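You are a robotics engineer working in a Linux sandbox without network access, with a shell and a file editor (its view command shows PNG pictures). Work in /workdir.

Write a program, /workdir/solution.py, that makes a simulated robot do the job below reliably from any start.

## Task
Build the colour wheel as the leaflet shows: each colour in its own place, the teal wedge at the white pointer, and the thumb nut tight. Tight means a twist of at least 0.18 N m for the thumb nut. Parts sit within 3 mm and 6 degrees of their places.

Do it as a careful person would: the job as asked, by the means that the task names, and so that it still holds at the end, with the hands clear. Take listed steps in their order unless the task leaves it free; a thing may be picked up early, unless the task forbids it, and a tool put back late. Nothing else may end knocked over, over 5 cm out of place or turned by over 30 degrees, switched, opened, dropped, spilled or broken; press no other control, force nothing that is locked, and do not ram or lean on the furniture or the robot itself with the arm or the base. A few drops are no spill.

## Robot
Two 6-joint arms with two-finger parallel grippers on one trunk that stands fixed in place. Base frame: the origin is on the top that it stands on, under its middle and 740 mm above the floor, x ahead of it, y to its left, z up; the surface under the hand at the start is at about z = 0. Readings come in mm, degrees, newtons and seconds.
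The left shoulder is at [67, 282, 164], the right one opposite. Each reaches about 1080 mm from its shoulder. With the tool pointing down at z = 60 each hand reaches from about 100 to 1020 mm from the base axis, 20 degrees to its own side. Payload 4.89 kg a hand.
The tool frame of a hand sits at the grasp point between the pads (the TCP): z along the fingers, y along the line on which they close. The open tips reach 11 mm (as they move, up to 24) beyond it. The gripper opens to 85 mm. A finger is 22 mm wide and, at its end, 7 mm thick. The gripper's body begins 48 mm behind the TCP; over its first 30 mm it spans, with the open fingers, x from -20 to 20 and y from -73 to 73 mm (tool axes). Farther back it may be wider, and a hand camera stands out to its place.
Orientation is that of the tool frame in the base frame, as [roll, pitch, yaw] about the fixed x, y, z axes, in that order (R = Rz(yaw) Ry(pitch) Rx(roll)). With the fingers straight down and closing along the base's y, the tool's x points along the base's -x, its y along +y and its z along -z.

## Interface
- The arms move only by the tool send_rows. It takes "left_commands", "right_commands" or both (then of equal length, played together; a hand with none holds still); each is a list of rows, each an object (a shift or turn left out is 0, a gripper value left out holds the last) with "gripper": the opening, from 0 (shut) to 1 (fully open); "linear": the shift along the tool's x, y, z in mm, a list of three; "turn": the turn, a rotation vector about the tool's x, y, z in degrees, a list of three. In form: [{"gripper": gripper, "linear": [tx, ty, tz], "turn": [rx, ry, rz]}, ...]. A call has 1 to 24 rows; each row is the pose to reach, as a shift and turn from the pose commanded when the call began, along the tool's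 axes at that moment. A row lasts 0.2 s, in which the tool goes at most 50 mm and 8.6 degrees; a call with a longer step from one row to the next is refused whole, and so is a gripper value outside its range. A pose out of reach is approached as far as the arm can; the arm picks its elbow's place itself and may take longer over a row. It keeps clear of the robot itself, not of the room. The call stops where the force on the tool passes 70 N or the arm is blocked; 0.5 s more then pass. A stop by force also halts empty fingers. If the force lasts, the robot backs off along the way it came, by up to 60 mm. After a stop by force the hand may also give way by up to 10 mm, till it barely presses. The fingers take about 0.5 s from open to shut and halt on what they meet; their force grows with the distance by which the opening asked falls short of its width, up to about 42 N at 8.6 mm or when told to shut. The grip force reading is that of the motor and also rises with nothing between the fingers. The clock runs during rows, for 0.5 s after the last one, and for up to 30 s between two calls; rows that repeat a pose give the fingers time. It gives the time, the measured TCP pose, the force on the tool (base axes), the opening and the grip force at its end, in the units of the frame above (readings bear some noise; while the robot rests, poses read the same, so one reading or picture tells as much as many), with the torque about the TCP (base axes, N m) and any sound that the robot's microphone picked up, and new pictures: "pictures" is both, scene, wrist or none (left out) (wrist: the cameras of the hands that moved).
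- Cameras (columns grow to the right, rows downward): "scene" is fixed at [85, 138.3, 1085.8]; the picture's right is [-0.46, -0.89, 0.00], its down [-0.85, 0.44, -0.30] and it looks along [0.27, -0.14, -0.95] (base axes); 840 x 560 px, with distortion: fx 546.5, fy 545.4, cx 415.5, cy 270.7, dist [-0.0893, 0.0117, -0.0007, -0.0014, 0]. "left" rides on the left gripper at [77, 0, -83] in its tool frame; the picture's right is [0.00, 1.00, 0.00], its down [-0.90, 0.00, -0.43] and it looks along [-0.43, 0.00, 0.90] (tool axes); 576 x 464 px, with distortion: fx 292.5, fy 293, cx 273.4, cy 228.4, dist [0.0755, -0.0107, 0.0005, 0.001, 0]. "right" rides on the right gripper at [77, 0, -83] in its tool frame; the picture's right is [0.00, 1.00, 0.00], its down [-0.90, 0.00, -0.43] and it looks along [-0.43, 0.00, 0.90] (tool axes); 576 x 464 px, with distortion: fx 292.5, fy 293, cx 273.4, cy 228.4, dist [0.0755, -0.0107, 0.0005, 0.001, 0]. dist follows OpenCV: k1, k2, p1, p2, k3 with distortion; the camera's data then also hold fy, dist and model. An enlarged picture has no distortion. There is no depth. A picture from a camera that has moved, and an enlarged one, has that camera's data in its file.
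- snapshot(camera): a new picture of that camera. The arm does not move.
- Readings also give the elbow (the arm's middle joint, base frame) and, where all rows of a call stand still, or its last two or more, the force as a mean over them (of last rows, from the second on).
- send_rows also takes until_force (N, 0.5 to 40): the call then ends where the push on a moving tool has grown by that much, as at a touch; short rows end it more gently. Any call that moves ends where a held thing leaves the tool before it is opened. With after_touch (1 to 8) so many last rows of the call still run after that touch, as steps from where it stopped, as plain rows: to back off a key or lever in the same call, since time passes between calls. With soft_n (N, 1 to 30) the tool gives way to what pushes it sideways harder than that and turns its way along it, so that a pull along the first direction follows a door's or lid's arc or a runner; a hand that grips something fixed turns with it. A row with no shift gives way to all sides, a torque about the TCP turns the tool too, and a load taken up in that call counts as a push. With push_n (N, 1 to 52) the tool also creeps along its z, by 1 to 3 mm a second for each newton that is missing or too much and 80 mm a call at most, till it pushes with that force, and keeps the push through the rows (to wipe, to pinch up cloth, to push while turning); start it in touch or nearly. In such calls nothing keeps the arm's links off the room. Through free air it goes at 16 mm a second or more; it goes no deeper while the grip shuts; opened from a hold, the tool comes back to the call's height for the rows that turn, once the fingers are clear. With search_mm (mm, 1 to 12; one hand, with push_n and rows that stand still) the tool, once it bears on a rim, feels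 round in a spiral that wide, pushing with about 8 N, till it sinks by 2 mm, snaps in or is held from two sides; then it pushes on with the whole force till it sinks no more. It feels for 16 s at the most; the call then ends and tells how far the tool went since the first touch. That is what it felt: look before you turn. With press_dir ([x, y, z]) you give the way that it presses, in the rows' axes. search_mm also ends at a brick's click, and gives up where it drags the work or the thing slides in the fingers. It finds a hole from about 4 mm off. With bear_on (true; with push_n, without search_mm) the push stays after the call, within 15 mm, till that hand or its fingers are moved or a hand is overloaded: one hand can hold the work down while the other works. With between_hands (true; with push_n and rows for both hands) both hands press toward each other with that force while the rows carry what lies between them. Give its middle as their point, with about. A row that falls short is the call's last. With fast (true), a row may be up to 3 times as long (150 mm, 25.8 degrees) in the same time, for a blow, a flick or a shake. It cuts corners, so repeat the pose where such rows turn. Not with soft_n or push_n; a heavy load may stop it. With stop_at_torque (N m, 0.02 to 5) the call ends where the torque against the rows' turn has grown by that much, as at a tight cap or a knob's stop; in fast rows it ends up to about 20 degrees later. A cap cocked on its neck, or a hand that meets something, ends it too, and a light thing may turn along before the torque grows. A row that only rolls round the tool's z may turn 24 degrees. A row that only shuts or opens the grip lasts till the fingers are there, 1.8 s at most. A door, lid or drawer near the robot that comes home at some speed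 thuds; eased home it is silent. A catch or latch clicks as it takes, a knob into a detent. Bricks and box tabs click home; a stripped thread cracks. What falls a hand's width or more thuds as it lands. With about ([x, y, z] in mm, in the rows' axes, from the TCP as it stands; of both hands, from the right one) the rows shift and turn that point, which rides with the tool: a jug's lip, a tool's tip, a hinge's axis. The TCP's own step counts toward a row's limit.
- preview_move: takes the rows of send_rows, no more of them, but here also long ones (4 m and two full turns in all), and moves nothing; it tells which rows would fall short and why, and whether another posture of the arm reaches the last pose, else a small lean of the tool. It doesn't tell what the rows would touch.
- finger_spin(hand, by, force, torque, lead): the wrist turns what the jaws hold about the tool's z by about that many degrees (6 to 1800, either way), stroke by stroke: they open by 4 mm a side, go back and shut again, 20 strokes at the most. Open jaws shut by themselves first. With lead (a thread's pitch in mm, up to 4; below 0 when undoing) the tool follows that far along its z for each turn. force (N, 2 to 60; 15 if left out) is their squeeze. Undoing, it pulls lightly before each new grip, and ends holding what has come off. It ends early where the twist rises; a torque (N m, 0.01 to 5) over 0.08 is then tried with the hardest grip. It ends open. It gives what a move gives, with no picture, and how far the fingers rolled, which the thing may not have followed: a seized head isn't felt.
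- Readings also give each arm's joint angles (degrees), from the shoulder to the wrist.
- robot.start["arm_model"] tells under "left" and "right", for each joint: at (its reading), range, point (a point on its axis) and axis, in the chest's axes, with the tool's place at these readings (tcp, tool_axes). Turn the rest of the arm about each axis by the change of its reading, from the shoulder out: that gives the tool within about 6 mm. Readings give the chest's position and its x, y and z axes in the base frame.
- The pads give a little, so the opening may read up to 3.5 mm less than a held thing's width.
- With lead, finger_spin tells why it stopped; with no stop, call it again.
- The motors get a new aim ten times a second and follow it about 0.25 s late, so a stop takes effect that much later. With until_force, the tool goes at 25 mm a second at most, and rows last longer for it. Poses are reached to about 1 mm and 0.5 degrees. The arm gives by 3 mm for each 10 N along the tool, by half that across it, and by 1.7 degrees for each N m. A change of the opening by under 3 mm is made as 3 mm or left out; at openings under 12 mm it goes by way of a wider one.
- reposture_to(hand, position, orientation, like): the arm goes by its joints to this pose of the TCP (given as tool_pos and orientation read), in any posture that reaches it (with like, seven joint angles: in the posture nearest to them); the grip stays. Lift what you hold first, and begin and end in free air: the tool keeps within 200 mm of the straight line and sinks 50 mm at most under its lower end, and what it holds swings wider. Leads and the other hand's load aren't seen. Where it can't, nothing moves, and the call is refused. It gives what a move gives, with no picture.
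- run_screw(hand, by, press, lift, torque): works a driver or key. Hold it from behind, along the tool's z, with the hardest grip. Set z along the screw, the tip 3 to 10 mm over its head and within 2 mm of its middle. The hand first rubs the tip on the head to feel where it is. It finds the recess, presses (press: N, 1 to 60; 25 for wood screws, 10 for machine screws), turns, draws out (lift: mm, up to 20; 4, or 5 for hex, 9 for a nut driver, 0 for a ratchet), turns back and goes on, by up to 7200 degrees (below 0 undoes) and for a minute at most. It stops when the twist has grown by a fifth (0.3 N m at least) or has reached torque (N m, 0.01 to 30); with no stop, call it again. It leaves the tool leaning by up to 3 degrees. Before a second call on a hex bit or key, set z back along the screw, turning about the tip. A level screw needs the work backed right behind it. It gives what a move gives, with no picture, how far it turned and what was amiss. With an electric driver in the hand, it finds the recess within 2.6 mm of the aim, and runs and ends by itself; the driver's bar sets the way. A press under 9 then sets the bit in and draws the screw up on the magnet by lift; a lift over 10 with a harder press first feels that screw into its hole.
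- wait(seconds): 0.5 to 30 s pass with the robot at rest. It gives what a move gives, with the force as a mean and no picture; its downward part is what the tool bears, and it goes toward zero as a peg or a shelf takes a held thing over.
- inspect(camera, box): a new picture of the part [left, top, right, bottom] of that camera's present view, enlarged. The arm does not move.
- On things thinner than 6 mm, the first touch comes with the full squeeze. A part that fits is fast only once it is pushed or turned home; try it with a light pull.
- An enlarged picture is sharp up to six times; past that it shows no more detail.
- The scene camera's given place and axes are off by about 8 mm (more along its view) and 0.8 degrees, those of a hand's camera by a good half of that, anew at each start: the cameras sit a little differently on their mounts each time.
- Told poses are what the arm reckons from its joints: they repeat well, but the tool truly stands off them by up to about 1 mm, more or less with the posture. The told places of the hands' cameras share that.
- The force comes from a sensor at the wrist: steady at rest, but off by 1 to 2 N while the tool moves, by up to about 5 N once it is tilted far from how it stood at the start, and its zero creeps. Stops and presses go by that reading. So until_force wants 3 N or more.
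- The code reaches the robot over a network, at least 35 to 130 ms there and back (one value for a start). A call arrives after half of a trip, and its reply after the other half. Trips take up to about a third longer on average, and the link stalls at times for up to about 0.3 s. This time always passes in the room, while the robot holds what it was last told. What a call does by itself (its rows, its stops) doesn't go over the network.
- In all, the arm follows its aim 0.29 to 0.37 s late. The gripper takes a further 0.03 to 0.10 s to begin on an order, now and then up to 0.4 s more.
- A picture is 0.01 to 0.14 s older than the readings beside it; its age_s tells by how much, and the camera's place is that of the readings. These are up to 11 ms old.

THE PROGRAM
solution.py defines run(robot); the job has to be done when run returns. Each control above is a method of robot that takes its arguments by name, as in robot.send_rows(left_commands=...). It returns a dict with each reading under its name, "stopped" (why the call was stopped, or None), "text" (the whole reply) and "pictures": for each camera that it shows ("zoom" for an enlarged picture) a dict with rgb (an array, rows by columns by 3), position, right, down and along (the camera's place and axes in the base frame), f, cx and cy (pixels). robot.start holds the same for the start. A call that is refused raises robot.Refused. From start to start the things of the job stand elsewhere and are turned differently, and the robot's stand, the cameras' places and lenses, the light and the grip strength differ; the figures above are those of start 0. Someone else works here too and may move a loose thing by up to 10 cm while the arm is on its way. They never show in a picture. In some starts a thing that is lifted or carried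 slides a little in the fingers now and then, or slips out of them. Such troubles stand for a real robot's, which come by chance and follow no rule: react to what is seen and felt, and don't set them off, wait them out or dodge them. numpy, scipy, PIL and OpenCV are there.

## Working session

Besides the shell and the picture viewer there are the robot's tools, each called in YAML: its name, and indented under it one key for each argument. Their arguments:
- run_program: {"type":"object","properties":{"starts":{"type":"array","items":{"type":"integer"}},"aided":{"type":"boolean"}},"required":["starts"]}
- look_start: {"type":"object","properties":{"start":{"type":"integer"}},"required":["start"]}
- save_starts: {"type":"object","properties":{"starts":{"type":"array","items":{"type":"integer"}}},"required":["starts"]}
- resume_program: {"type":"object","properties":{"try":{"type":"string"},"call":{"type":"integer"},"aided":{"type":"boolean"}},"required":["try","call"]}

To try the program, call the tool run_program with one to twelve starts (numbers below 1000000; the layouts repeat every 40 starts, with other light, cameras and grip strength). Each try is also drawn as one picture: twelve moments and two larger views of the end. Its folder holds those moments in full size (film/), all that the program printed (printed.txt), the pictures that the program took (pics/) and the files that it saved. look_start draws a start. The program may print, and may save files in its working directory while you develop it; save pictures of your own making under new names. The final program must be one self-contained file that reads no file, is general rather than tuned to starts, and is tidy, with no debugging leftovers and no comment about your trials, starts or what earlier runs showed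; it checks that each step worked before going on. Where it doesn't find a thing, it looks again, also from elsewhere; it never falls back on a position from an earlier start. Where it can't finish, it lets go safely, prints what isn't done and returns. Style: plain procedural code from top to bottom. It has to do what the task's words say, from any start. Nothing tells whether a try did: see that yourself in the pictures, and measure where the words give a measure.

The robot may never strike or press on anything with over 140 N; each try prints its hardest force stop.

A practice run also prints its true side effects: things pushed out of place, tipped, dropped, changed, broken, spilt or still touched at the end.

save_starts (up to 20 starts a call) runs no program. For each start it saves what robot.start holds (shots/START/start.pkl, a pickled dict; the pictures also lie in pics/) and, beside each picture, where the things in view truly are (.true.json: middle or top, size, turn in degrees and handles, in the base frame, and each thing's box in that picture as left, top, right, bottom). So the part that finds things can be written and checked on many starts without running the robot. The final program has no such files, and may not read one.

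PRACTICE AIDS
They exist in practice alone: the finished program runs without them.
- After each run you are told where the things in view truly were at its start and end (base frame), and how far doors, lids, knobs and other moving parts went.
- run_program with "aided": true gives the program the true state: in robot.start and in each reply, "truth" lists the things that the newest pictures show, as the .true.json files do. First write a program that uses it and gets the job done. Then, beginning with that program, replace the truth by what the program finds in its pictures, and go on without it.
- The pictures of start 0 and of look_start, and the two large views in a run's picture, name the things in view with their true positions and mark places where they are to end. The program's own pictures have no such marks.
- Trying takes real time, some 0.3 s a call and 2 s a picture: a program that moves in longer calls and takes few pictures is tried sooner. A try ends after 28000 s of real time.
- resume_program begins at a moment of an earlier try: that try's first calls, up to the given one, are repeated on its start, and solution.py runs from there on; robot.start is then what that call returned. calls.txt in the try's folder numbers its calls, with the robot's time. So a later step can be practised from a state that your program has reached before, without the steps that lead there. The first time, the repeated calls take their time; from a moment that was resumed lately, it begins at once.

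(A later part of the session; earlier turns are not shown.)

```bash
cd /workdir/dev; cat src/a_kit.py src/b_arm.py
```

```text
"""Builds the colour wheel: ten wedges, four discs, the hub plate, the washer and the thumb nut.

Every thing is found by fitting the edges of its known shape to a picture. Lengths are in mm and
angles in degrees; a pose is a 4x4 matrix, in the robot's base frame unless said otherwise.
"""
from itertools import islice
from types import SimpleNamespace as Record

import cv2
import numpy as np
from numpy.linalg import inv, norm
from scipy.fft import fft2, ifft2
from scipy.optimize import least_squares, linear_sum_assignment
from scipy.spatial.transform import Rotation

S = Record()  # the robot, and all that has been learnt about the room in this run
X, Y, Z = np.eye(3)
TIME_LIMIT = 4000  # seconds after which nothing more is begun


# ---------------------------------------------------------------- geometry

def pose(shift=(0, 0, 0), turn=(0, 0, 0)):
    """The pose, or poses, with this shift and this rotation vector."""
    shift, turn = np.broadcast_arrays(np.asarray(shift, float), np.asarray(turn, float))
    result = np.tile(np.eye(4), shift.shape[:-1] + (1, 1))
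    matrices = Rotation.from_rotvec(np.radians(turn.reshape(-1, 3))).as_matrix()
    result[..., :3, :3] = matrices.reshape(shift.shape + (3,))
    result[..., :3, 3] = shift
    return result


def turns(axis, angles):
    return pose(turn=np.multiply.outer(angles, axis))


def up(height):
    return pose(np.multiply.outer(height, Z))


def turn_of(poses):
    return np.degrees(Rotation.from_matrix(poses[..., :3, :3]).as_rotvec())


def tilt_of(poses):
    return np.degrees(np.arccos(np.clip(poses[..., 2, 2], -1, 1)))


def apply(poses, points):
    return points @ np.swapaxes(poses[..., :3, :3], -1, -2) + poses[..., None, :3, 3]


def dot(a, b):
    return np.einsum("...i,...i", a, b)


def unit(vectors):
    return vectors / np.maximum(norm(vectors, axis=-1, keepdims=True), 1e-9)


def spoke(angles):
    """Level unit vectors at these angles from the x axis."""
    angles = np.radians(angles)
    return np.multiply.outer(np.cos(angles), X) + np.multiply.outer(np.sin(angles), Y)


def segment_distance(points, a, b):
    along = np.clip(dot(points - a, b - a) / dot(b - a, b - a), 0, 1)
    return norm(points - a - along[..., None] * (b - a), axis=-1)


# ---------------------------------------------------------------- the kit's shapes

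def edge_rows(points, wall, cap, rounding=0.0, crease=1.0):
    """Edge samples: point, the normals of its two faces, rounding, and its weight as a crease."""
    ones = np.ones((len(points), 1))
    return np.hstack([points, wall * ones, cap * ones, rounding * ones, crease * ones])


def prism(corners, low, high, round_top=0.0, round_foot=0.0, crease=0.3):
    """A convex upright prism: its bounding planes, its edge samples and its corners."""
    following = np.roll(corners, -1, axis=0)
    middles, walls = (corners + following) / 2, unit(np.cross(following - corners, Z))
    planes = np.vstack([np.c_[walls, dot(walls, middles)], [0, 0, 1, high], [0, 0, -1, -low]])
    edges = [edge_rows(middles + high * Z, walls, Z, round_top, crease)]
    if round_foot is not None:
        edges.append(edge_rows(middles + low * Z, walls, -Z, round_foot, crease))
    before = np.roll(walls, 1, axis=0)
    bent = dot(before, walls) < 0.9999
    for height in np.arange(low + 3, high - round_top - 1, 2.5):
        edges.append(edge_rows(corners[bent] + height * Z, walls[bent], before[bent], crease=0))
    return Record(planes=planes, edges=np.vstack(edges),
                  corners=np.vstack([corners + low * Z, corners + high * Z]))


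def cylinder(radius, low, high, *rest):
    count = int(np.clip(2.5 * radius, 28, 60))
    corners = radius / np.cos(np.pi / count) * spoke(np.arange(count) * 360 / count)
    return prism(corners, low, high, *rest)


def block(x0, x1, y0, y1, low, high):
    return prism(np.array([[x0, y0, 0], [x1, y0, 0], [x1, y1, 0], [x0, y1, 0]], float), low, high)


def ring(radius, height, angles, outward=1, cap=Z, centre=(0, 0, 0), crease=1.0):
    """Edge samples of a flat face's round border: its outline, or a hole with outward -1."""
    return edge_rows(centre + radius * spoke(angles) + height * Z, outward * spoke(angles), cap, 0, crease)


def shape(prisms, *more_edges, **facts):
    corners = np.vstack([piece.corners for piece in prisms])
    middle = (corners.min(0) + corners.max(0)) / 2
    return Record(solids=[piece.planes for piece in prisms], corners=corners, middle=middle,
                  radius=norm(corners - middle, axis=1).max(),
                  edges=np.vstack([piece.edges for piece in prisms] + list(more_edges)), **facts)


def wedge_outline():
    """Seen from above: the knob is at the origin and the wide end lies along x."""
    arc = 97.0 * spoke(np.linspace(-17.15, 17.15, 13)) - 65.0 * X
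    left, right = np.array([-37.0, 7.63, 0]), np.array([-37.0, -7.63, 0])
    return np.vstack([arc[:-1], np.linspace(arc[-1], left, 15)[:-1],
                      np.linspace(left, right, 5)[:-1], np.linspace(right, arc[0], 15)[:-1]])


def wheel_shape():
    """The wheel's base, with the origin on the table under the stud and x toward the pointer."""
    result = shape([block(-125, 125, -125, 125, 12, 36), cylinder(105, 36, 43.5), cylinder(26, 43, 50), cylinder(4, 50, 84)]
                   + [block(x - 19, x + 19, y - 19, y + 19, 36, 43.5) for x, y in CORNERS])
    edges = [ring(26, 49.6, np.arange(0, 360, 10)),
             ring(98.4, 43.5, np.add.outer(36 * np.arange(10), np.linspace(-12, 12, 7)).ravel(), -1)]
    for angle in 18 + 36 * np.arange(10):
        for side in spoke([angle - 90, angle + 90]):
            points = np.outer(np.linspace(38, 90, 7), spoke(angle)) + 1.25 * side + 43.3 * Z
            edges.append(edge_rows(points, side, Z))
    for radius, step, centre in [(104.95, 3, 0 * Z)] + [(22.53, 12, (x, y, 0)) for x, y in CORNERS]:
        edges.append(ring(radius, 43.5, np.arange(0, 360, step), centre=centre, crease=0.2))
        edges.append(ring(radius, 36, np.arange(0, 360, step), cap=-Z, centre=centre))
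    for side, (x, y) in zip(spoke([0, 90, 180, 270]), CORNERS):
        points = np.outer(np.linspace(-115, 115, 36), np.cross(Z, side)) + 125.3 * side + 37.3 * Z
        edges.append(edge_rows(points, side, Z, 4.3, 0))
        edges.append(ring(18.2, 43.5, np.arange(0, 360, 15), -1, centre=(x, y, 0)))
    result.edges = np.vstack(edges)
    return result


# The parts in the leaflet's order: kind, tones beside the wooden board (see find_at) in
# hundredths, and how much the lightness varies with light and sheen.
KIT = {
    "teal wedge": ("wedge", (-1, -69, -21), 12), "navy wedge": ("wedge", (-24, -32, -43), 12),
    "plum wedge": ("wedge", (-26, 24, -41), 12), "pink wedge": ("wedge", (32, 12, -23), 12),
    "red wedge": ("wedge", (-28, 63, -15), 12), "coral wedge": ("wedge", (17, 28, 0), 12),
    "mustard wedge": ("wedge", (12, 0, 39), 12), "cream wedge": ("wedge", (32, -9, -8), 12),
    "brown wedge": ("wedge", (-32, 9, -8), 12), "sage wedge": ("wedge", (-1, -36, 11), 12),
    "white disc": ("disc", (40, -13, -17), 14), "grey disc": ("disc", (-6, -17, -20), 14),
    "black disc": ("disc", (-63, -13, -19), 14), "gold disc": ("disc", (4, 4, 31), 14),
    "hub plate": ("hub", (31, -13, -10), 14), "washer": ("washer", (10, -13, -17), 30),
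    "thumb nut": ("nut", (-35, 8, 27), 30),
}
# Their seats, with x toward the pointer: the wedges go clockwise from it, the discs into the corner rings.
CORNERS = [(96, 96), (96, -96), (-96, -96), (-96, 96)]
SEATS = dict(zip(KIT, [turns(Z, -36 * k) @ pose((66, 0, 36)) for k in range(10)]
                 + [pose((x, y, 36)) for x, y in CORNERS] + [pose(height * Z) for height in (50, 68, 72)]))

# A grip is (the end of the part that the hand comes from, width, how deep the pads may go).
HOLE, KNOB = np.arange(0, 360, 20), cylinder(7.5, 14, 31, 2.1, None, 0.6)
SHAPES = {
    "wedge": shape([prism(wedge_outline(), 0, 14, 1.1, 0.8), KNOB], grips=[(1, 15, 16.5)]),
    "knob": shape([KNOB]),
    "disc": shape([cylinder(18, 0, 22, 2.4, 0.4)], grips=[(1, 36, 10), (-1, 36, 13)]),
    "hub": shape([cylinder(40, 0, 4.7, 1.0), cylinder(15, 4.7, 18, 1.0, None)], ring(4.5, 18, HOLE, -1),
                 grips=[(1, 30, 7)]),
    "washer": shape([cylinder(12, 0, 4, 0, None, 1)], ring(4.5, 4, HOLE, -1),
                    grips=[(1, 24, -3.5), (1, 24, 0.9)]),
    "nut": shape([cylinder(14.64, 16.2, 26.9, 1.0, 0.3), cylinder(8.9, 0, 16.2, 0, 0)],
                 ring(4, 0, HOLE, -1, -Z), grips=[(1, 30, 15), (-1, 18, 14)]),
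    "wheel": wheel_shape(),
}
BOARD_TOP, STAND_TOP = 12.0, 20.0  # the washer waits on a small stand
BOARD = block(-150, 160, -425, 425, 0, BOARD_TOP).planes  # about the place where the wheel is first found


def depth_outside(planes, points):
    """About how far the points lie outside a convex solid; below zero inside it."""
    return (points @ planes[:, :3].T - planes[:, 3]).max(-1)


def middle_of(thing):
    return apply(thing.pose, SHAPES[thing.kind].middle)[0]


# ---------------------------------------------------------------- the arms and what they may hit
# A posture is (swing of the arm, reach, height of the TCP, pitch, splay and roll of the wrist).

SIDE = {"left": 1.0, "right": -1.0}
OTHER = {"left": "right", "right": "left"}
LINK_RADII = np.array([62, 65, 50, 55, 38, 40, 40, 40, 85, 87])
DOWN = turns(Y, 180)


def postures_of(hand, tools):
    """The postures that put the tool at these poses."""
    side, x, z = SIDE[hand], tools[..., :3, 0], tools[..., :3, 2]
    tcp = tools[..., :3, 3] - (60, 420 * side, 0)
    wrist = tcp - 242 * z
    offset = np.arcsin(np.minimum(134 / norm(wrist[..., :2], axis=-1), 1))
    swing = np.degrees(np.arctan2(wrist[..., 1], wrist[..., 0]) + side * offset)
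    out, inward = spoke(swing), spoke(swing - 90 * side)
    pitch = np.arctan2(-dot(z, out), -z[..., 2])
    back = np.sin(pitch)[..., None] * Z - np.cos(pitch)[..., None] * out
    angles = np.degrees([pitch, np.arccos(np.clip(dot(z, inward), -1, 1)),
                         np.arctan2(dot(x, np.cross(z, back)), dot(x, back))])
    return np.stack([swing, dot(tcp, out), tcp[..., 2], *angles], -1)


def arm_at(hand, postures):
    """For each posture: the tool's pose, both ends of each link, and how far the joints are from their limits."""
    side, swing = SIDE[hand], postures[:, 0]
    pitch, splay, roll = np.radians(postures[:, 3:].T)[..., None]
    out, inward = spoke(swing), spoke(swing - 90 * side)
    back = np.sin(pitch) * Z - np.cos(pitch) * out
    z = np.cos(splay) * inward - np.sin(splay) * (np.sin(pitch) * out + np.cos(pitch) * Z)
    x = np.cos(roll) * back + np.sin(roll) * np.cross(z, back)
    foot = np.array([60, 420 * side, 164]) + 0 * out
    tcp = foot + postures[:, 1:2] * out + (134 + 242 * np.cos(splay)) * inward + (postures[:, 2:3] - 164) * Z
    tools = pose(tcp)
    tools[:, :3, :3] = np.stack([x, np.cross(z, x), z], -1)
    wrist3 = tcp - 242 * z
    wrist2 = wrist3 + 100 * back
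    ahead, above = dot(wrist2 - foot, out), wrist2[:, 2] - 164
    bend = np.arccos(np.clip((ahead ** 2 + above ** 2 - 425 ** 2 - 392 ** 2) / (2 * 425 * 392), -1, 1))
    lift = np.arctan2(ahead, above) - np.arctan2(392 * np.sin(bend), 425 + 392 * np.cos(bend))
    elbow = foot + 425 * (np.sin(lift)[:, None] * out + np.cos(lift)[:, None] * Z)
    links = np.array([(foot - 130 * Z, foot + 12 * Z), (foot + 38 * inward, foot + 158 * inward),
                      (foot + 138 * inward, elbow + 138 * inward), (elbow + 27 * inward, elbow + 147 * inward),
                      (elbow + 7 * inward, wrist2 - 127 * inward), (wrist2 - 147 * inward, wrist2),
                      (wrist2 + 20 * back, wrist3), (wrist3 - 20 * z, tcp - 95 * z), (tcp - 95 * z, tcp),
                      (foot - 131 * Z, foot - 129 * Z)])
    joints = np.c_[swing, np.degrees(np.c_[lift, bend, lift + bend - pitch[:, 0]]), postures[:, 4:],
                   dot(wrist3 - foot, out)]
    play = np.minimum(joints - (-166, -88, 22, -58, 25, -170, 70), (166, 105, 159, 265, 155, 170, 1000) - joints)
    return tools, links, play.min(1)


def tip_of(opening):
    """How far the fingertips reach beyond the TCP at this opening."""
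    return 24.3 - 57 + np.sqrt(57 ** 2 - (opening / 2 - 5.2) ** 2)


def hand_balls(opening):
    """The gripper and its camera as balls (x, y, z, radius) in the tool's frame."""
    half, tip = opening / 2, tip_of(opening)
    finger = [(x, half + y, tip, 0) for x in (-11, -5.5, 0, 5.5, 11) for y in (0, 7)]
    finger += [(x, half + 4, tip - z, 4) for x in (-7, 7) for z in (6, 13, 20, 28)]
    finger += [(0, half + 9, tip - 38, 14), (0, half + 20, tip - 52, 14), (0, 38 + half / 2, -45, 18),
               (0, 56, -72, 20), (0, 16, -72, 27)]
    finger = np.array(finger)
    return np.vstack([finger, finger * (1, -1, 1, 1), (83, 0, -93, 24), (55, 0, -105, 22), (-40, 0, -96, 26)])


def room_gap(points):
    """Distance to table, board, leaflet and wall, the shelf above, and the things beside the board."""
    if S.board is None:
        return points[..., 2] - 200
    local = apply(inv(S.board), points)
    x, y, z = np.moveaxis(local, -1, 0)
    beside = np.maximum(z - 260, (z + 2 * (500 + np.minimum(y, 60 - y))) / 2.24)
    return np.min([z, depth_outside(BOARD, local), 355 - x, 0.522 * z - 0.853 * (x - 165),
                   745 - z - 0.6 * np.maximum(x - 150, 0), beside], axis=0)


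def gaps(hand, postures, opening, load=None, ignore=None, other=None):
    """For each posture: the least gap to the robot itself or to a joint's limit, and the least gap to all else.

    load holds the points of a carried part in the tool's frame; other is the other arm's posture.
    """
    tools, links, play = arm_at(hand, postures)
    balls = hand_balls(opening)
    if load is not None:
        balls = np.vstack([balls, np.c_[load, np.zeros(len(load))]])
    share = np.linspace(0, 1, 7)[:, None]
    points = np.hstack([a[:, None] + share * (b - a)[:, None] for a, b in links[2:8]]
                       + [apply(tools, balls[:, :3])])
    radii = np.r_[np.repeat(LINK_RADII[2:8], 7), balls[:, 3]]

    def gap_to(a, b, radius, first=0):
        return (segment_distance(points[:, first:], a, b) - radii[first:]).min(1) - radius

    other_links = arm_at(OTHER[hand], (posture(OTHER[hand]) if other is None else other)[None])[1]
    own = [gap_to(*links[k][:, :, None], LINK_RADII[k], first)
           for k, first in ((0, 21), (1, 21), (2, 21), (4, 42), (9, 21))]
    own += [gap_to(*other_links[k], radius + 8 * (1 < k < 9)) for k, radius in enumerate(LINK_RADII)]
    own += [gap_to(0 * Z, 60 * Z, 45), gap_to(95 * Z - 100 * X, 95 * Z + 50 * X, 22),
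            gap_to(83 * Z, 1090 * Z - 245 * X, 25)]
    points, radii = points[:, 7:], radii[7:]  # the upper arm never comes near the room
    rest = room_gap(points) - radii
    for thing in S.things.values():
        if thing is not ignore:
            near = norm(points - middle_of(thing), axis=-1) - radii < SHAPES[thing.kind].radius + 20
            local = apply(inv(thing.pose), points[near])
            outside = np.min([depth_outside(planes, local) for planes in SHAPES[thing.kind].solids], axis=0)
            rest[near] = np.minimum(rest[near], outside - np.broadcast_to(radii, near.shape)[near])
    return np.min(own + [15 * play], axis=0), rest.min(1)


def parks(hand):
    """Postures that keep an arm out of the way; the last is swung back the farthest."""
    return np.array([[SIDE[hand] * swing, reach, 330, 0, 90, 0] for swing, reach in ((35, 340), (85, 340), (158, 420))])


def effort(hand, postures, opening, before, least=0.6, ignore=None):
    """How unhandy each posture is, coming from before: very much so if it may graze something, infinite if blocked."""
    own, rest = gaps(hand, postures, opening, ignore=ignore, other=parks(OTHER[hand])[-1])
    way = (np.abs(postures - before) * (0.05, 0.01, 0.01, 0.03, 0.03, 0.03)).sum(-1)
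    stretch = np.maximum(postures[:, 1] - 450, 0) ** 2 / 4000
    cramped = np.maximum(45 - own, 0) ** 2 / 25 + 100 * np.maximum(10 - own, 0) + 3 * np.maximum(2 - rest, 0)
    graze = (rest < least) * (1500 + 300 * (least - rest))
    return np.where((own > 0) & (rest > least - 2.5), way + stretch + cramped + graze, np.inf)


def sameness(hand, postures, tried):
    """A cost for postures that are much like those already tried, given as (hand, posture)."""
    return sum(40 * np.exp(-(((postures - old) / (8, 50, 30, 20, 20, 45)) ** 2).sum(-1))
               for who, old in tried if who == hand)


# ---------------------------------------------------------------- moving

def tool(hand):
    """The tool's pose as last read."""
    turn = Rotation.from_euler("xyz", S.now[hand + "_orientation"], degrees=True).as_rotvec()
    return pose(S.now[hand + "_tool_pos"], np.degrees(turn))


def posture(hand):
    return postures_of(hand, S.aim[hand])


def width(hand):
    return float(S.now[hand + "_grip_width"])


def settle():
    S.now = S.robot.wait(seconds=0.5)


def out_of_time():
    return S.now["t"] > TIME_LIMIT


def rows_for(hand, path):
    """The rows that lead through these poses; a turn goes on past half a circle without a jump."""
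    rows, turn = [], 0 * Z
    for step in inv(S.aim[hand]) @ path:
        ways = turn_of(step) - np.outer((0, 360), unit(turn_of(step)))
        turn = ways[norm(ways - turn, axis=1).argmin()]
        rows.append({"linear": step[:3, 3].tolist(), "turn": turn.tolist()})
    return rows


def send(hand, path, opening=None, **options):
    """Moves the tool through these poses, one row each. Tells whether it got to the last."""
    for first in range(0, len(path), 21):
        piece = path[first:first + 21]
        rows = rows_for(hand, piece)
        if opening is not None:
            rows[0]["gripper"] = float(np.clip(opening / 85, 0, 1))
        try:
            S.now = S.robot.send_rows(**{hand + "_commands": rows}, **options)
        except S.robot.Refused:
            return False
        S.aim[hand] = piece[-1]
        miss = inv(piece[-1]) @ tool(hand)
        if S.now["stopped"] or norm(miss[:3, 3]) > 6 or norm(turn_of(miss)) > 4:
            settle()
            S.aim[hand] = tool(hand)
            return False
    return True


def in_reach(hand, path):
    """Whether the robot itself finds that the tool can pass through these poses."""
    rows = rows_for(hand, path[np.linspace(len(path) - 1, 0, min(len(path), 24)).round().astype(int)[::-1]])
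    try:
        return "every row is in reach" in S.robot.preview_move(**{hand + "_commands": rows})["text"]
    except S.robot.Refused:
        return False


def line(start, goal, step):
    """Poses along the straight way from start to goal, at most step apart."""
    way = inv(start) @ goal
    count = int(max(norm(way[:3, 3]) / step, norm(turn_of(way)) / 7.5)) + 1
    share = np.arange(1, count + 1)[:, None] / count
    return start @ pose(share * way[:3, 3], share * turn_of(way))


def straight(hand, goal, step=30, opening=None, **options):
    return send(hand, line(S.aim[hand], goal, step), opening, **options)


def set_fingers(hand, opening):
    send(hand, np.array([S.aim[hand]] * 2), opening)


def sweep(hand, start, goal, step):
    """Postures from start to goal, so close together that the tool moves about step between them."""
    tools = arm_at(hand, np.linspace(start, goal, 21))[0]
    steps = inv(tools[:-1]) @ tools[1:]
    longest = max(norm(steps[:, :3, 3], axis=1).max(), 5.5 * norm(turn_of(steps), axis=1).max())
    return np.linspace(start, goal, int(20 * longest / step) + 2)


def free_ways(hand, goal, opening, load):
    """Paths of the tool to a posture that touch nothing: directly, over the top, or by some detour."""
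    start, dice = posture(hand), np.random.default_rng(0)
    thing, points = load or (None, None)
    own, rest = gaps(hand, np.array([start, goal]), opening, points, thing)
    need_own, need_rest = min(own.min() - 2, 30), min(rest.min() - 1, 10)
    routes = [[start, goal]]
    for rise in (20, 45, 90, 160, 260):
        top = min(start[2], goal[2]) + rise
        routes.append([start, *(np.r_[end[:2], max(end[2], top), end[3:]] for end in (start, goal)), goal])
    for _ in range(40):
        shift = dice.normal(size=6) * (25, 70, 0, 10, 10, 30) + (0, 50, dice.uniform(0, 150), 0, 0, 0)
        routes.append([start, (start + goal) / 2 + shift, goal])
        routes.append([start, start + shift, goal + shift, goal])
    for route in routes:
        legs = [(a, b) for a, b in zip(route, route[1:]) if norm(a - b) > 1e-6]
        own, rest = gaps(hand, np.vstack([goal] + [sweep(hand, *leg, 14) for leg in legs]), opening, points, thing)
        if own.min() > need_own and rest.min() > need_rest:
            yield [arm_at(hand, sweep(hand, *leg, 42))[0][1:] for leg in legs]


def travel(hand, goal, opening=None, load=None):
    """Takes the arm to a posture through free air. load is (a carried thing, its points in the tool's frame)."""
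    for legs in islice(free_ways(hand, goal, max(width(hand), opening or 0), load), 16):
        if not legs or in_reach(hand, np.vstack(legs)):
            return all(send(hand, leg, opening) for leg in legs)
    return False


def make_way(hand, postures):
    """Parks the other arm, if need be, so that this one can pass through the postures."""
    other, stops = OTHER[hand], [posture(hand), *postures]
    way = np.vstack([sweep(hand, a, b, 60) for a, b in zip(stops, stops[1:])])
    free = gaps(hand, way, 85, other=parks(other)[-1])[0]
    for k, park in enumerate([posture(other), *parks(other)]):
        if (gaps(hand, way, 85, other=park)[0] >= np.minimum(free, 70)).all():
            return k == 0 or travel(other, park)
    return False
```

```bash
cd /workdir/dev; cat src/f_handling.py src/g_job.py
```

```text
# ---------------------------------------------------------------- choosing a grasp

SPINS = turns(Z, np.arange(0, 360, 15))
SPARE = 16  # how much wider than a part the fingers open to come round it
BACK = pose(-70 * Z)  # from a grasp to where the hand stands off and looks
SIDE_GRIPS = {"disc": (11, 36, 22), "nut": (20, 30, 27)}  # for a part that lies: where to hold it, its width and length


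def grasp_at(at, across, depth, cost, spins=SPINS, end=0, lean=90, shallow=False):
    """A grasp whose fingertips reach depth beyond a pose in the part's frame; it may also be spun about the part."""
    return Record(tools=spins @ at @ up(depth - tip_of(across)), width=across, cost=cost + 8 * shallow,
                  end=end, lean=lean, shallow=shallow)


def grasps(kind):
    """The ways to hold a part: from one of its ends or, if it has toppled, from the side or at its edges."""
    for end, across, depth in SHAPES[kind].grips:
        for lean in 0, 12, -12, 25, -25, 38, -38, 50, -50:
            at = up(depth + end * dot(np.abs(spoke(lean)), (8, 11, 0))) @ turns(Y, 90 + 90 * end + lean)
            yield grasp_at(at, across, 8, abs(lean) / 3, end=end, lean=lean, shallow=0 < depth < 3)
    if kind in SIDE_GRIPS:
        height, diameter, length = SIDE_GRIPS[kind]
        for roll in 0, 180:
            for lean in 70, 90, 110:
                yield grasp_at(up(height) @ turns(Y, lean) @ turns(Z, roll), diameter, 5, 15)
            for depth in 5, -1:
                yield grasp_at(up(length / 2) @ turns(Y, 90) @ turns(Z, roll + 90), length, depth, 20 - depth)
    for roll in turns(Z, [0, 180]) if kind == "wedge" else ():
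        for x, across, sign in (-8, 41, 1), (22, 57, -1):
            for lean in 0, 30, 55, 80:
                yield grasp_at(pose((x, 0, 5)) @ turns(Y, sign * lean) @ roll, across, 8, 15, SPINS[:1], -1, lean)
        for side in 1, -1:
            for way in 78, 108, 138:
                at = pose((19, -19 * side, 7)) @ turns(Z, way * side - 90) @ turns(X, -90) @ roll
                yield grasp_at(at, 14, 7, 15, SPINS[:1])


def work_effort(hand, tools, across, thing):
    """How unhandy it is to take or leave a part with the tool at each of these poses."""
    slant = tilt_of(DOWN @ tools)
    cost = np.where(slant < 56, slant / 3, np.inf) + sameness(hand, postures_of(hand, tools), S.misses)
    for at, opening in ((tools, across + SPARE), (tools, across), (tools @ BACK, across + SPARE),
                        (tools @ up(-25), across + SPARE), (up(12) @ tools @ up(-12), across)):
        free = np.isfinite(cost)
        if free.any():
            cost[free] += effort(hand, postures_of(hand, at[free]), opening, posture(hand), ignore=thing) / 3
    return cost


def rests(hand, thing, tilt):
    """Poses with this tilt in which a part could be left on free spots of the board, handy to be taken up again."""
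    body, aslant = SHAPES[thing.kind], 0 < tilt < 180
    spots = places((-70, -20, 30, 80), (-350, -300, -250, -200, 200, 250, 300, 350))
    room = np.min([norm((spots - middle_of(other))[:, :2], axis=1) - SHAPES[other.kind].radius
                   for other in all_but(thing)], axis=0) - body.radius
    cost = np.abs(postures_of(hand, pose(spots) @ DOWN)[:, 1] - 380) + 5 * np.maximum(70 - room, 0)
    best = [k for k in np.argsort(cost) if room[k] > -20][:6]
    lying = turns(Z, np.arange(0, 360, 30) if aslant else [0]) @ turns(Y, tilt) @ pose(-body.middle)
    poses = (pose(spots[best])[:, None] @ lying).reshape(-1, 1, 4, 4) @ SPINS
    poses = up(BOARD_TOP - apply(poses, body.corners)[..., 2].min(-1)) @ poses
    again = np.min([work_effort(hand, poses[:, :1] @ grasp.tools[::6], grasp.width, thing).min(1)
                    for grasp in grasps(thing.kind)
                    if grasp.end == (-1 if tilt == 180 else 1) and abs(grasp.lean) == 50 * aslant], axis=0)
    return poses[[k for k in np.argsort(again) if again[k] < again.min() + 25][:24 if aslant else 3]].reshape(-1, 4, 4)


def rolled_level(thing):
    """A part's pose; a round part is taken as rolled about its axis so that its y is level."""
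    if thing.kind == "wedge":
        return thing.pose
    axis = thing.pose[:3, 2]
    return pose(thing.pose[:3, 3]) @ turns(Z, np.degrees(np.arctan2(axis[1], axis[0]))) @ turns(Y, tilt_of(thing.pose))


def plan_grasp(name):
    """The best grasp that takes a part to its seat, or else to a rest from which it is easier to take.

    A wedge that is left aslant on the board tips back on to its base.
    """
    thing, best = S.things[name], Record(cost=np.inf)
    part, seat, options = rolled_level(thing), S.wheel.pose @ seat_of(name), []
    for hand in S.hands:
        for grasp in grasps(thing.kind):
            cost = work_effort(hand, part @ grasp.tools, grasp.width, thing) + grasp.cost
            if np.isfinite(cost).any():
                options.append((hand, grasp, cost))
    options.sort(key=lambda option: option[2].min())
    aslant = [(50, 200), (70, 280)] if thing.kind == "wedge" else [(90, 240)]
    for tilt, detour in (None, 0), (0, 110), *aslant, (180, 420):
        goals = {}
        for hand, grasp, cost in options:
            if cost.min() + detour > best.cost or (tilt is None and thing.kind == "nut" and grasp.lean):
                continue
            if tilt is not None and hand not in goals:
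                goals[hand] = rests(hand, thing, tilt)
            tools = seat @ grasp.tools if tilt is None else goals[hand] @ grasp.tools[0]
            there = work_effort(hand, up(5) @ tools, grasp.width, thing)
            cost = cost + detour + (there if tilt is None and thing.kind == "wedge" else there.min(initial=np.inf))
            if cost.min() < best.cost:
                best = Record(cost=cost.min(), hand=hand, width=grasp.width, rest=tilt, part=part,
                              tool=grasp.tools[cost.argmin()], shallow=grasp.shallow)
    return best if np.isfinite(best.cost) else None


# ---------------------------------------------------------------- taking a part and setting it down

def holds(hand, thing):
    return -4.5 < width(hand) - thing.width < 3


def feel(hand, goal, step, force=5):
    """Moves slowly toward the goal and stops at a touch. Tells whether it got there untouched."""
    return straight(hand, goal, step, until_force=force)


def rise(hand, height):
    """Lifts the tool by that much or by less, aslant where the robot is in the way. Tells whether it came up freely."""
    for share in 1, 0.4:
        for lean in 0, 0.5, 1, 4:
            way = Z - lean * S.aim[hand][:3, 2]
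            path = line(S.aim[hand], pose(share * height * way / way[2]) @ S.aim[hand], 12)
            if in_reach(hand, path):
                return send(hand, path, until_force=7)
    return True


def let_go(hand, opening):
    """Opens the fingers and draws the hand back."""
    set_fingers(hand, opening)
    straight(hand, S.aim[hand] @ BACK, 18)


def take(name, plan):
    """Stands off from a part, looks where it lies now and grips it."""
    hand, thing = plan.hand, S.things[name]
    standoff, there = postures_of(hand, plan.part @ plan.tool @ np.array([BACK, np.eye(4)]))
    S.misses.append((hand, there))
    if not (make_way(hand, [standoff, there]) and travel(hand, standoff, plan.width + SPARE)):
        return False
    view, level = photograph(hand, middle_of(thing), 130), abs(plan.part[2, 2]) > 0.999
    at, score = fit(view, thing.kind, plan.part, 4, (2, 0.7, 0.2, 5) if level else (2, 2, 8, 8))
    goal = at @ plan.tool
    if score < 0.45 or norm((at - plan.part)[:3, 3]) > 8 or not in_reach(hand, line(S.aim[hand], goal, 15)):
        return False
    thing.pose, thing.width = at, plan.width
    straight(hand, goal @ up(-45))
    deeper = up(3.5 * plan.shallow)  # a shallow grip feels for the surface that the part lies on
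    clear = feel(hand, goal @ up(-6), 4, 7) and feel(hand, goal @ deeper, 1.2)
    if (inv(goal) @ S.aim[hand])[2, 3] < -3.5:
        straight(hand, goal @ BACK, 15)
        return False
    if plan.shallow or not clear:  # the tips reach farther as they shut, so the arm needs time to give
        for spare in np.linspace(SPARE, 0, 6)[1:]:
            set_fingers(hand, plan.width + spare)
    set_fingers(hand, 0)
    if not holds(hand, thing):
        let_go(hand, plan.width + SPARE)
        return False
    if thing.kind == "washer" and "stand" not in S.things:
        S.things["stand"] = Record(kind="washer", pose=at)
    thing.held = inv(S.aim[hand]) @ at
    S.misses.pop()
    S.taken.add(name)
    return True


def carry(hand, thing, goals, height):
    """Carries a part to that height over the handiest of the goals, and gives that goal."""
    tools = goals @ inv(thing.held)
    cost = work_effort(hand, up(5) @ tools, thing.width, thing)
    load = thing, apply(thing.held, SHAPES[thing.kind].corners[::3])
    for k in np.argsort(cost)[:4]:
        if np.isfinite(cost[k]) and holds(hand, thing):
            above, there = postures_of(hand, up([height, 0]) @ tools[k])
            if make_way(hand, [above, there]) and travel(hand, above, load=load):
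                return goals[k]
            S.misses.append((hand, there))
    return None


def see_held(hand, thing):
    """Measures how a part sits in the fingers now. Tells whether it is there."""
    thing.pose = tool(hand) @ thing.held
    if not holds(hand, thing):
        return False
    view = photograph(hand, middle_of(thing), 2.6 * SHAPES[thing.kind].radius + 20)
    at, score = fit(view, thing.kind, view.tool @ thing.held, 3, (3, 3, 3, 5))
    if score < 0.55:
        at, score = best_of([(at, score + 0.05)] + [
            fit(view, thing.kind, view.tool @ pose(shift) @ thing.held @ pose(turn=lean * thing.held[1, :3]), 4, (4, 4, 8, 8))
            for shift in (0 * Z, 5 * Z, 5 * X, -5 * X) for lean in (0, -10, 10)])
    if score > 0.35:
        thing.pose, thing.held = at, inv(view.tool) @ at
    return score > 0.35


def has_room(hand, thing, goal):
    """Whether the hand can set a part at the goal and draw back, as the part now sits in the fingers."""
    tools = up(5) @ goal @ inv(thing.held) @ np.array([np.eye(4), BACK])
    own, rest = gaps(hand, postures_of(hand, tools), thing.width, ignore=thing)
    return own.min() > -5 and rest.min() > -3


def put_down(hand, thing, tilt):
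    """Lays a held part on a free spot of the board or, failing that, on whatever is right under it."""
    goal = carry(hand, thing, rests(hand, thing, tilt), 50)
    if not holds(hand, thing):
        return
    if see_held(hand, thing) and goal is not None and has_room(hand, thing, goal):
        straight(hand, up(14) @ goal @ inv(thing.held), 12)
    lowest = apply(S.aim[hand] @ thing.held, SHAPES[thing.kind].corners)[:, 2].min()
    feel(hand, up(-lowest - 3) @ S.aim[hand], max(lowest / 20, 1.2))
    thing.pose = tool(hand) @ thing.held
    let_go(hand, thing.width + SPARE)


def home_in(hand, goal):
    """Comes down to goal from one side, again and again with a better aim, until the tool reads right."""
    aim = goal
    for _ in range(4):
        way = up([6, 6, 6, 6, 6, 4.5, 3, 1.5, 0, 0]) @ aim
        way[1:3] = pose(2 * spoke(posture(hand)[0] + 90)) @ way[1:3]
        if not send(hand, way, until_force=6):
            return
        miss = (tool(hand) - goal)[:3, 3]
        if norm(miss[:2]) < 0.3:
            return
        aim = pose(-miss) @ aim


def press(hand, **options):
    """Presses lightly where the tool stands."""
    S.now = S.robot.send_rows(**{hand + "_commands": [{"linear": [0, 0, 0]}] * 4}, **options)
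    S.aim[hand] = tool(hand)


def put_in(hand, name):
    """Lines a held part up over its seat by eye and lowers it in by feel. Tells whether it went in."""
    thing, seat = S.things[name], seat_of(name)
    entry = (43.5 if thing.kind in ("wedge", "disc") else 84) - seat[2, 3]
    short = {"washer": 7, "nut": 9.3}.get(thing.kind, 3)  # how far over its seat it may stop: on the pads or the thread
    goals = S.wheel.pose @ (seat[None] if thing.kind == "wedge" else seat @ SPINS)
    goal = carry(hand, thing, goals, max(entry + 20, 44))
    seat = goal if goal is None else inv(S.wheel.pose) @ goal
    if goal is None or not (see_held(hand, thing) and see_wheel(photograph(hand))):
        return False
    for radius in 2, 3, 4:
        if not has_room(hand, thing, S.wheel.pose @ seat):
            return False
        feel(hand, up(entry + 7.5) @ S.wheel.pose @ seat @ inv(thing.held), 5)
        if not (see_held(hand, thing) and has_room(hand, thing, S.wheel.pose @ seat)):
            return False
        see_wheel(photograph(hand))
        goal = S.wheel.pose @ seat @ inv(thing.held)
        home_in(hand, up(entry + 2) @ goal)
        feel(hand, up(goal[2, 3] - 2 - tool(hand)[2, 3]) @ S.aim[hand], 1 + entry / 50)
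        touched = tool(hand)[2, 3] - goal[2, 3]
        if thing.kind == "nut" and holds(hand, thing):  # it may hang on the stud's chamfer
            press(hand, push_n=6)
        if tool(hand)[2, 3] - goal[2, 3] > short and holds(hand, thing):
            press(hand, push_n=8, search_mm=radius, press_dir=(-S.aim[hand][2, :3]).tolist())
        height = tool(hand)[2, 3] - goal[2, 3]
        if height < short or (thing.kind == "nut" and height < touched - 2.2):
            thing.pose = tool(hand) @ thing.held
            return holds(hand, thing)
    return False


def twist(hand, nut):
    """Turns the nut on with the hardest grip, a little at a time. Tells whether that takes a firm twist."""
    straight(hand, S.aim[hand] @ turns(Z, -30))
    idle, torques = S.now[hand + "_wrist_torque"][2], []
    set_fingers(hand, 0)
    for _ in range(14):
        straight(hand, S.aim[hand] @ turns(Z, 2))
        torques.append(S.now[hand + "_wrist_torque"][2] - idle)
        if len(torques) > 2 and not 0.07 < np.median(torques[-3:]) < 0.34:
            break
    return holds(hand, nut) and np.sort(torques)[-2] > 0.26


def tighten(hand, nut):
    """Runs the nut down its stud and pulls it tight. Tells whether it is."""
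    for _ in range(6):
        S.now = S.robot.finger_spin(hand=hand, by=1800, force=15, torque=0.3, lead=1.25)
        S.aim[hand] = tool(hand)
        if twist(hand, nut):
            return True
        if not holds(hand, nut):
            break
    return False


# ---------------------------------------------------------------- the job

def attempt(name):
    """Takes a part to its seat or, if it lies too awkwardly for that, to a better rest. Tells whether it is seated."""
    plan = plan_grasp(name)
    if plan is None or not take(name, plan):
        return False
    hand, thing = plan.hand, S.things[name]
    on_stud = thing.kind in ("hub", "washer", "nut") and norm((thing.pose - S.wheel.pose)[:2, 3]) < 5
    started = on_stud and thing.kind == "nut"
    free = started or rise(hand, max((96 if on_stud else 80) - thing.pose[2, 3], 30))
    if started or (free and plan.rest is None and put_in(hand, name)):
        fast = thing.kind != "nut" or tighten(hand, thing)
        let_go(hand, thing.width + 10)
        return fast and (check_seat(hand, name) or in_seat(name))
    if free and holds(hand, thing) and plan.rest is None:
        S.misses.append((hand, posture(hand)))
        free = rise(hand, 45)
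    if free and holds(hand, thing):
        put_down(hand, thing, plan.rest or 0)
    elif holds(hand, thing):  # it is caught on something
        thing.pose = tool(hand) @ thing.held
        let_go(hand, thing.width + SPARE)
    if width(hand) > thing.width + 4:
        if plan.rest is None:
            overview()
        return False
    thing.pose = tool(hand) @ thing.held  # it has slipped out: look first under where the hand was
    thing.pose[2, 3] = min(grounds_near(middle_of(thing), 0))
    over_seat = norm((thing.pose - S.wheel.pose @ seat_of(name))[:2, 3]) < 15
    return over_seat and thing.kind != "nut" and in_seat(name)


def install(name):
    """Brings one part into its seat, with as many fresh looks and grasps as that takes."""
    S.looks, S.misses = [], []
    for tries in range(1, 15):
        if not find_part(name):
            return
        if attempt(name):
            S.seated.append(name)
            note_wheel(S.wheel.pose)
            return
        if tries % 5 == 0:  # the find may be a mistaken one
            del S.things[name]


def review(names):
    """Looks over the whole wheel, and strikes out those of the parts that are not in their seats."""
    view = overview()
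    for name in names:
        if name in S.seated and not ((view and shows_seated(view, name)) or in_seat(name) or out_of_time()):
            S.seated.remove(name)


def install_all(names):
    """Seats these parts; one that fails gets another go when the others are out of the way."""
    for _ in range(3):
        for name in names:
            if name not in S.seated:
                install(name)
        review(names)
        if all(name in S.seated for name in names):
            return True
    return False


def build():
    if not locate_wheel():
        return
    for hand in SIDE:
        calibrate(hand)
    if not S.hands:
        return
    survey()
    wedges, discs, stack = list(KIT)[:10], list(KIT)[10:14], list(KIT)[14:]
    for names in wedges, discs, *([name] for name in stack), discs:
        if not install_all(names):
            break
    for hand in SIDE:
        if abs(tool(hand)[1, 3] - S.wheel.pose[1, 3]) < 250:
            travel(hand, parks(hand)[0])


def begin(robot):
    S.robot, S.now = robot, robot.start
    S.aim = {hand: tool(hand) for hand in SIDE}
    S.mount = {hand: inv(tool(hand)) @ camera_of(robot.start["pictures"][hand]) for hand in SIDE}
    S.skew = {hand: np.eye(4) for hand in SIDE}
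    S.board_tones = {hand: np.zeros(3) for hand in SIDE}
    S.wheel, S.board, S.pointer, S.things, S.taken = Record(kind="wheel"), None, 0.0, {}, set()
    S.hands, S.seated, S.looks, S.misses = [], [], [], []


def run(robot):
    begin(robot)
    try:
        build()
    except robot.Refused as refusal:
        print("The robot refused a step:", refusal)
        for hand in SIDE:
            if width(hand) < 40:  # it may hold a part: set that down on whatever is under it
                feel(hand, up(30 - tool(hand)[2, 3]) @ S.aim[hand], 4)
                let_go(hand, width(hand) + SPARE)
    missing = [name for name in KIT if name not in S.seated]
    print("Not done: " + ", ".join(missing) if missing else "The wheel is built and the thumb nut is tight.")
```

```bash
cd /workdir/dev; cat src/c_pictures.py src/e_search.py
```

```text
# ---------------------------------------------------------------- pictures

def camera_of(picture):
    axes = np.transpose([picture["right"], picture["down"], picture["along"]])
    return pose(picture["position"], np.degrees(Rotation.from_matrix(axes).as_rotvec()))


def project(view, points):
    local = (points - view.camera[:3, 3]) @ view.camera[:3, :3]
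    return view.f * local[..., :2] / np.maximum(local[..., 2:], 1) + view.centre


def sample(image, pixels):
    pixels = np.atleast_2d(pixels).astype(np.float32)
    flat = pixels if pixels.ndim == 3 else pixels[None]
    values = cv2.remap(image, flat, None, cv2.INTER_LINEAR, borderMode=cv2.BORDER_REPLICATE)
    return values if pixels.ndim == 3 else values[0]


def in_frame(view, points, border=3):
    pixels = project(view, points)
    return ((pixels > border) & (pixels < np.array(view.rgb.shape[1::-1]) - border)).all(-1)


def finger_solids(opening):
    """Convex solids, in the tool's frame, that cover what a hand's camera sees of its fingers."""
    half, tip = opening / 2, tip_of(opening)
    boxes = [(11, half + 0.5, half + 9, tip - 40, tip), (11, half + 3, half + 17, tip - 62, tip - 20),
             (18, half, 76, -90, tip - 52)]
    return [block(-x, x, *sorted((side * y0, side * y1)), z0, z1).planes
            for x, y0, y1, z0, z1 in boxes for side in (1, -1)]


def view_of(picture, hand, opening):
    """A picture with its true camera, the tool's pose, and its colours made ready for finding edges."""
    told, light = camera_of(picture), np.log(picture["rgb"].astype(np.float32) + 30)
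    tones = light @ np.float32([[0.33, 1.1, 0], [0.45, -1.1, 0.8], [0.22, 0, -0.8]])
    return Record(hand=hand, rgb=picture["rgb"], f=picture["f"], centre=np.array([picture["cx"], picture["cy"]]),
                  told=told, camera=told @ S.skew[hand], tool=told @ inv(S.mount[hand]), fingers=finger_solids(opening),
                  tones=cv2.GaussianBlur(tones, (0, 0), 0.8))


def photograph(hand, target=None, span=None):
    """The whole view of a hand's camera, or an enlarged part that is span wide at the target."""
    settle()
    lens = S.robot.start["pictures"][hand]
    size = np.array(lens["rgb"].shape[1::-1])
    middle = half = size / 2
    if span:
        x, y, z = apply(inv(tool(hand) @ S.mount[hand] @ S.skew[hand]), target)[0]
        half = half * np.clip(lens["f"] * span / z / size[0], 0.17, 1)
        bulge = 1 + lens.get("dist", [0])[0] * (x * x + y * y) / (z * z)
        middle = np.clip(lens["f"] * bulge * np.array([x, y]) / z + (lens["cx"], lens["cy"]), half, size - half)
    box = [int(round(value)) for value in (*(middle - half), *(middle + half))]
    return view_of(S.robot.inspect(camera=hand, box=box)["pictures"]["zoom"], hand, width(hand))


def lookouts(hand, target, distance):
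    """Postures from which a hand's camera has the target in plain view, and how unhandy each is.

    From afar it looks steeply down. From near by it looks aslant, so that a part's sides show.
    """
    leans = [Z * 0] + [lean * spoke(angle) for lean in (15, 32, 48) for angle in range(0, 360, 45)]
    tools = (pose(turn=leans)[:, None] @ turns(Z, np.arange(0, 360, 30)) @ DOWN).reshape(-1, 4, 4)
    eye, best_slant = S.mount[hand][:3, 3], 12 if distance > 250 else 24
    sight = np.linspace(eye, eye + distance * turns(Y, -best_slant)[:3, 2], 10)
    tools[:, :3, 3] = target - tools[:, :3, :3] @ sight[-1]
    postures = postures_of(hand, tools)
    cost = effort(hand, postures, 85, posture(hand), least=25) + sameness(hand, postures, S.looks)
    blocked = gaps(hand, postures, 85, sight[2:], other=parks(OTHER[hand])[-1])[0] < 14
    slant = np.degrees(np.arccos(-tools[:, 2, :3] @ unit(sight[-1] - eye)))
    return postures, np.where(blocked, np.inf, cost + np.abs(slant - best_slant) / 2 + tilt_of(DOWN @ tools) / 10)


def go_to_best(hand, postures, cost):
    """Takes the open hand to the handiest of the postures that it can get to."""
    for k in np.argsort(cost)[:4]:
        if np.isfinite(cost[k]) and make_way(hand, [postures[k]]) and travel(hand, postures[k], 85):
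            return True
    return False


# ---------------------------------------------------------------- finding the wheel and the parts

def look(target, distance, span=None, hands=None, wrist=None):
    """A picture of the target by the hand that gets there best, with its wrist near the angles given."""
    if out_of_time():
        return None
    options = [(hand, *lookouts(hand, target, distance)) for hand in hands or S.hands]
    for hand, postures, cost in sorted(options, key=lambda option: option[2].min()):
        if wrist is not None:
            cost = cost + np.abs(postures[:, 3:] - wrist).sum(1)
        if go_to_best(hand, postures, cost):
            S.looks.append((hand, posture(hand)))
            return photograph(hand, target, span)
    settle()
    return None


def yaw_of(at):
    return np.degrees(np.arctan2(at[1, 0], at[0, 0]))


def locate_wheel():
    """Looks over the table until the wheel shows."""
    for hand, x, y in [("left", 340, 190), ("right", 340, -120), ("left", 340, 400), ("left", 300, 50),
                       ("right", 340, -380), ("left", 450, 250), ("right", 450, -200)]:
        view = look(np.array([x, y, 0.0]), 460, hands=[hand])
        at = view and find_wheel(view, np.arange(-88, 90, 4))
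        if at is not None:
            S.wheel.pose = S.board = pose(at[:3, 3] * (1, 1, 0), yaw_of(at) * Z)
            S.things["wheel"] = S.wheel
            return True
    return False


def note_pointer(view, at):
    """Adds to the count of how much lighter the wheel is at its far mark than at its near one."""
    marks = np.array([[x, y, 37] for x in (114, 116, 118) for y in (-4, -2, 0, 2, 4)])
    marks = apply(at @ turns(Z, [0, 180]), marks)
    if in_sight(view, marks.reshape(-1, 3)).all():
        far, near = np.percentile(sample(view.tones, project(view, marks))[..., 0], 20, axis=1)
        S.pointer += far - near


def calibrate(hand):
    """Learns how a hand's camera sits on its mount, from the wheel as seen with the wrist turned various ways."""
    sightings = []
    for wrist in (0, 90, -110), (20, 90, -40), (-10, 105, 40), (0, 75, 110), (0, 90, 0), (-20, 80, -70):
        view = look(apply(S.wheel.pose, 44 * Z)[0], 290, 340, [hand], wrist)
        at = view and find_wheel(view, yaw_of(S.wheel.pose) + np.array([-1.5, 0, 1.5]))
        if at is not None:
            note_pointer(view, at)
            sightings.append((view.told, inv(view.camera) @ at))
        if len(sightings) == 4:
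            break
    else:
        return
    marks = 100 * spoke([0, 90, 180, 270]) + 44 * Z

    def misfit(values):
        skew, wheel = pose(values[:3], values[3:6]), pose(values[6:9], values[9:])
        apart = [apply(told @ skew @ seen, marks) - apply(wheel, marks) for told, seen in sightings]
        return np.r_[np.ravel(apart), values[:11] / (8, 8, 8, 1, 1, 1, np.inf, np.inf, 0.3, 0.05, 0.05)]

    values = least_squares(misfit, np.r_[np.zeros(6), S.wheel.pose[:3, 3], turn_of(S.wheel.pose)]).x
    S.skew[hand] = pose(values[:3], values[3:6])
    S.wheel.pose = S.board = pose(values[6:9], values[9:])
    S.hands.append(hand)


def seat_of(name):
    """A part's seat in the wheel's frame."""
    return turns(Z, 180 * (S.pointer < 0)) @ SEATS[name]


def note_wheel(at):
    """Notes where the wheel stands now, and with it the parts that it holds."""
    S.wheel.pose = pose(at[:3, 3], yaw_of(at) * Z)
    for name in S.seated:
        S.things[name].pose = S.wheel.pose @ seat_of(name)


def all_but(thing):
    return [other for other in S.things.values() if other is not thing]


def see_wheel(view):
    """Measures where the wheel stands now, as a push may shift it a little. Tells whether it shows."""
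    best = None, 0
    for shift in 0 * Z, *(2 * spoke([0, 90, 180, 270])):
        best = best_of([best, fit(view, "wheel", pose(shift) @ S.wheel.pose, 2.5, (1.5, 1.5, 0.1, 0.3), all_but(S.wheel))])
        if best[1] > 0.58:
            break
    if best[1] > 0.42:
        note_wheel(best[0])
    return best[1] > 0.42


def overview():
    """A picture of the whole wheel from above, which is sought anew if it has been moved."""
    for distance in 290, 400, 400:
        view = look(apply(S.wheel.pose, 44 * Z)[0], distance, 1.2 * distance)
        if view is None or see_wheel(view):
            return view
        at = find_wheel(view, yaw_of(S.wheel.pose) + np.arange(-40, 41, 4))
        if at is not None:
            note_wheel(at)
    return None


def take_in(finds, names, least):
    """Shares out the kit's names among the finds and notes where the named parts lie. Tells whether all do."""
    table = np.zeros((len(KIT), len(finds)))
    for row, name in enumerate(KIT):
        for column, find in enumerate(finds):
            stayed = name in S.things and norm(middle_of(find) - middle_of(S.things[name])) < 18
            tumbled = find.kind == "wedge" and tilt_of(find.pose) > 40  # so it is the one that has been dropped
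            table[row, column] = max(worth(find, name) + 0.1 * stayed, 0) * (name in names or not tumbled)
    named = {list(KIT)[row]: finds[column] for row, column in zip(*linear_sum_assignment(-table))}
    found = {name: named[name] for name in names if name in named and worth(named[name], name) > least}
    S.things.update(found)
    return len(found) == len(names)


def places(xs, ys):
    return apply(S.board, np.array([(x, y, 20) for y in ys for x in xs]))


def survey():
    """Looks over the board on both sides of the wheel and notes the parts."""
    finds = []
    for target in places((50, -130), (380, 200, -200, -380)):
        view = look(target, 380, 440)
        finds += detect(view, SEARCHES) if view else []
    take_in(distinct(finds), KIT, 0.12)


def mimics(view, find, poses):
    """Whether a find may be a wedge or a seat at one of the poses, as a wedge's plain underside fits those as well."""
    eye = view.camera[:3, 3]
    apart = segment_distance(poses[:, :3, 3] + 10 * Z, eye, 2 * find.pose[:3, 3] - eye)
    return tilt_of(find.pose) > 135 and ((apart < 16) & (poses[:, :3, 0] @ find.pose[:3, 0] > 0.75)).any()


def finds_of(view, name, grounds):
    """What a picture shows of this part's kind; if the part may have been dropped, also however it has tumbled."""
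    kind = KIT[name][0]
    searches, tumbles = ([search for search in table if search[0] == kind] for table in (SEARCHES, TUMBLES))
    finds = [find for ground in grounds for find in detect(view, searches, ground)]
    if name not in S.taken or not tumbles or (kind == "wedge" and any(worth(find, name) > 0.35 for find in finds)):
        return distinct(finds)
    tumbled = [find for ground in grounds for find in detect(view, tumbles, ground, name)]
    alike = np.array([find.pose for find in finds] + [S.wheel.pose @ seat_of(other) for other in list(KIT)[:10]])
    return distinct(finds + [find for find in tumbled if kind != "wedge" or not mimics(view, find, alike)])


def spot(name, target, distance, span, least):
    """Looks for one part around the target; on the wheel too, if it may have been dropped there."""
    view = look(target, distance, span)
    grounds = grounds_near(target, span / 2) if name in S.taken else [8]
    return view is not None and take_in(finds_of(view, name, grounds), [name], least)


def find_part(name):
    """Looks closely at a part. If it is not where it was, looks round that place and then everywhere, twice."""
    targets = [*places((50, -130), (380, 200, 0, -200, -380)), *places((-40, -240), (470, 290, 100, -100, -290, -470))]
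    if name in S.things:
        last = middle_of(S.things[name])
        if spot(name, last, 210, 170, 0.15):
            return True
        targets = [last, last] + sorted(targets, key=lambda target: norm(target - last))
    return any(spot(name, target, 360, 380, least) and spot(name, middle_of(S.things[name]), 210, 170, least)
               for least in (0.25, 0.1) for target in targets)


def shows_seated(view, name):
    """Whether a picture shows a part in its seat."""
    thing, seat = S.things[name], S.wheel.pose @ seat_of(name)
    at, score = fit(view, thing.kind, seat, 2, (1.5, 0.3, 0.5, 1.5), all_but(thing))
    return score > 0.48 and norm((at - seat)[:3, 3]) < 2.2


def check_seat(hand, name):
    """Looks from where a hand stands whether a part lies in its seat."""
    kind = KIT[name][0]
    see_wheel(photograph(hand))
    middle = apply(S.wheel.pose @ seat_of(name), SHAPES[kind].middle)[0]
    return shows_seated(photograph(hand, middle, 3.6 * SHAPES[kind].radius), name)


def in_seat(name):
    """Whether a part lies in its seat, as two out of three close looks from different sides tell."""
    middle, votes = apply(S.wheel.pose @ seat_of(name), SHAPES[KIT[name][0]].middle)[0], []
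    while votes.count(True) < 2 and votes.count(False) < 2:
        view = look(middle, 210, 300)
        votes.append(bool(view and check_seat(view.hand, name)))
    return votes[-1]
```

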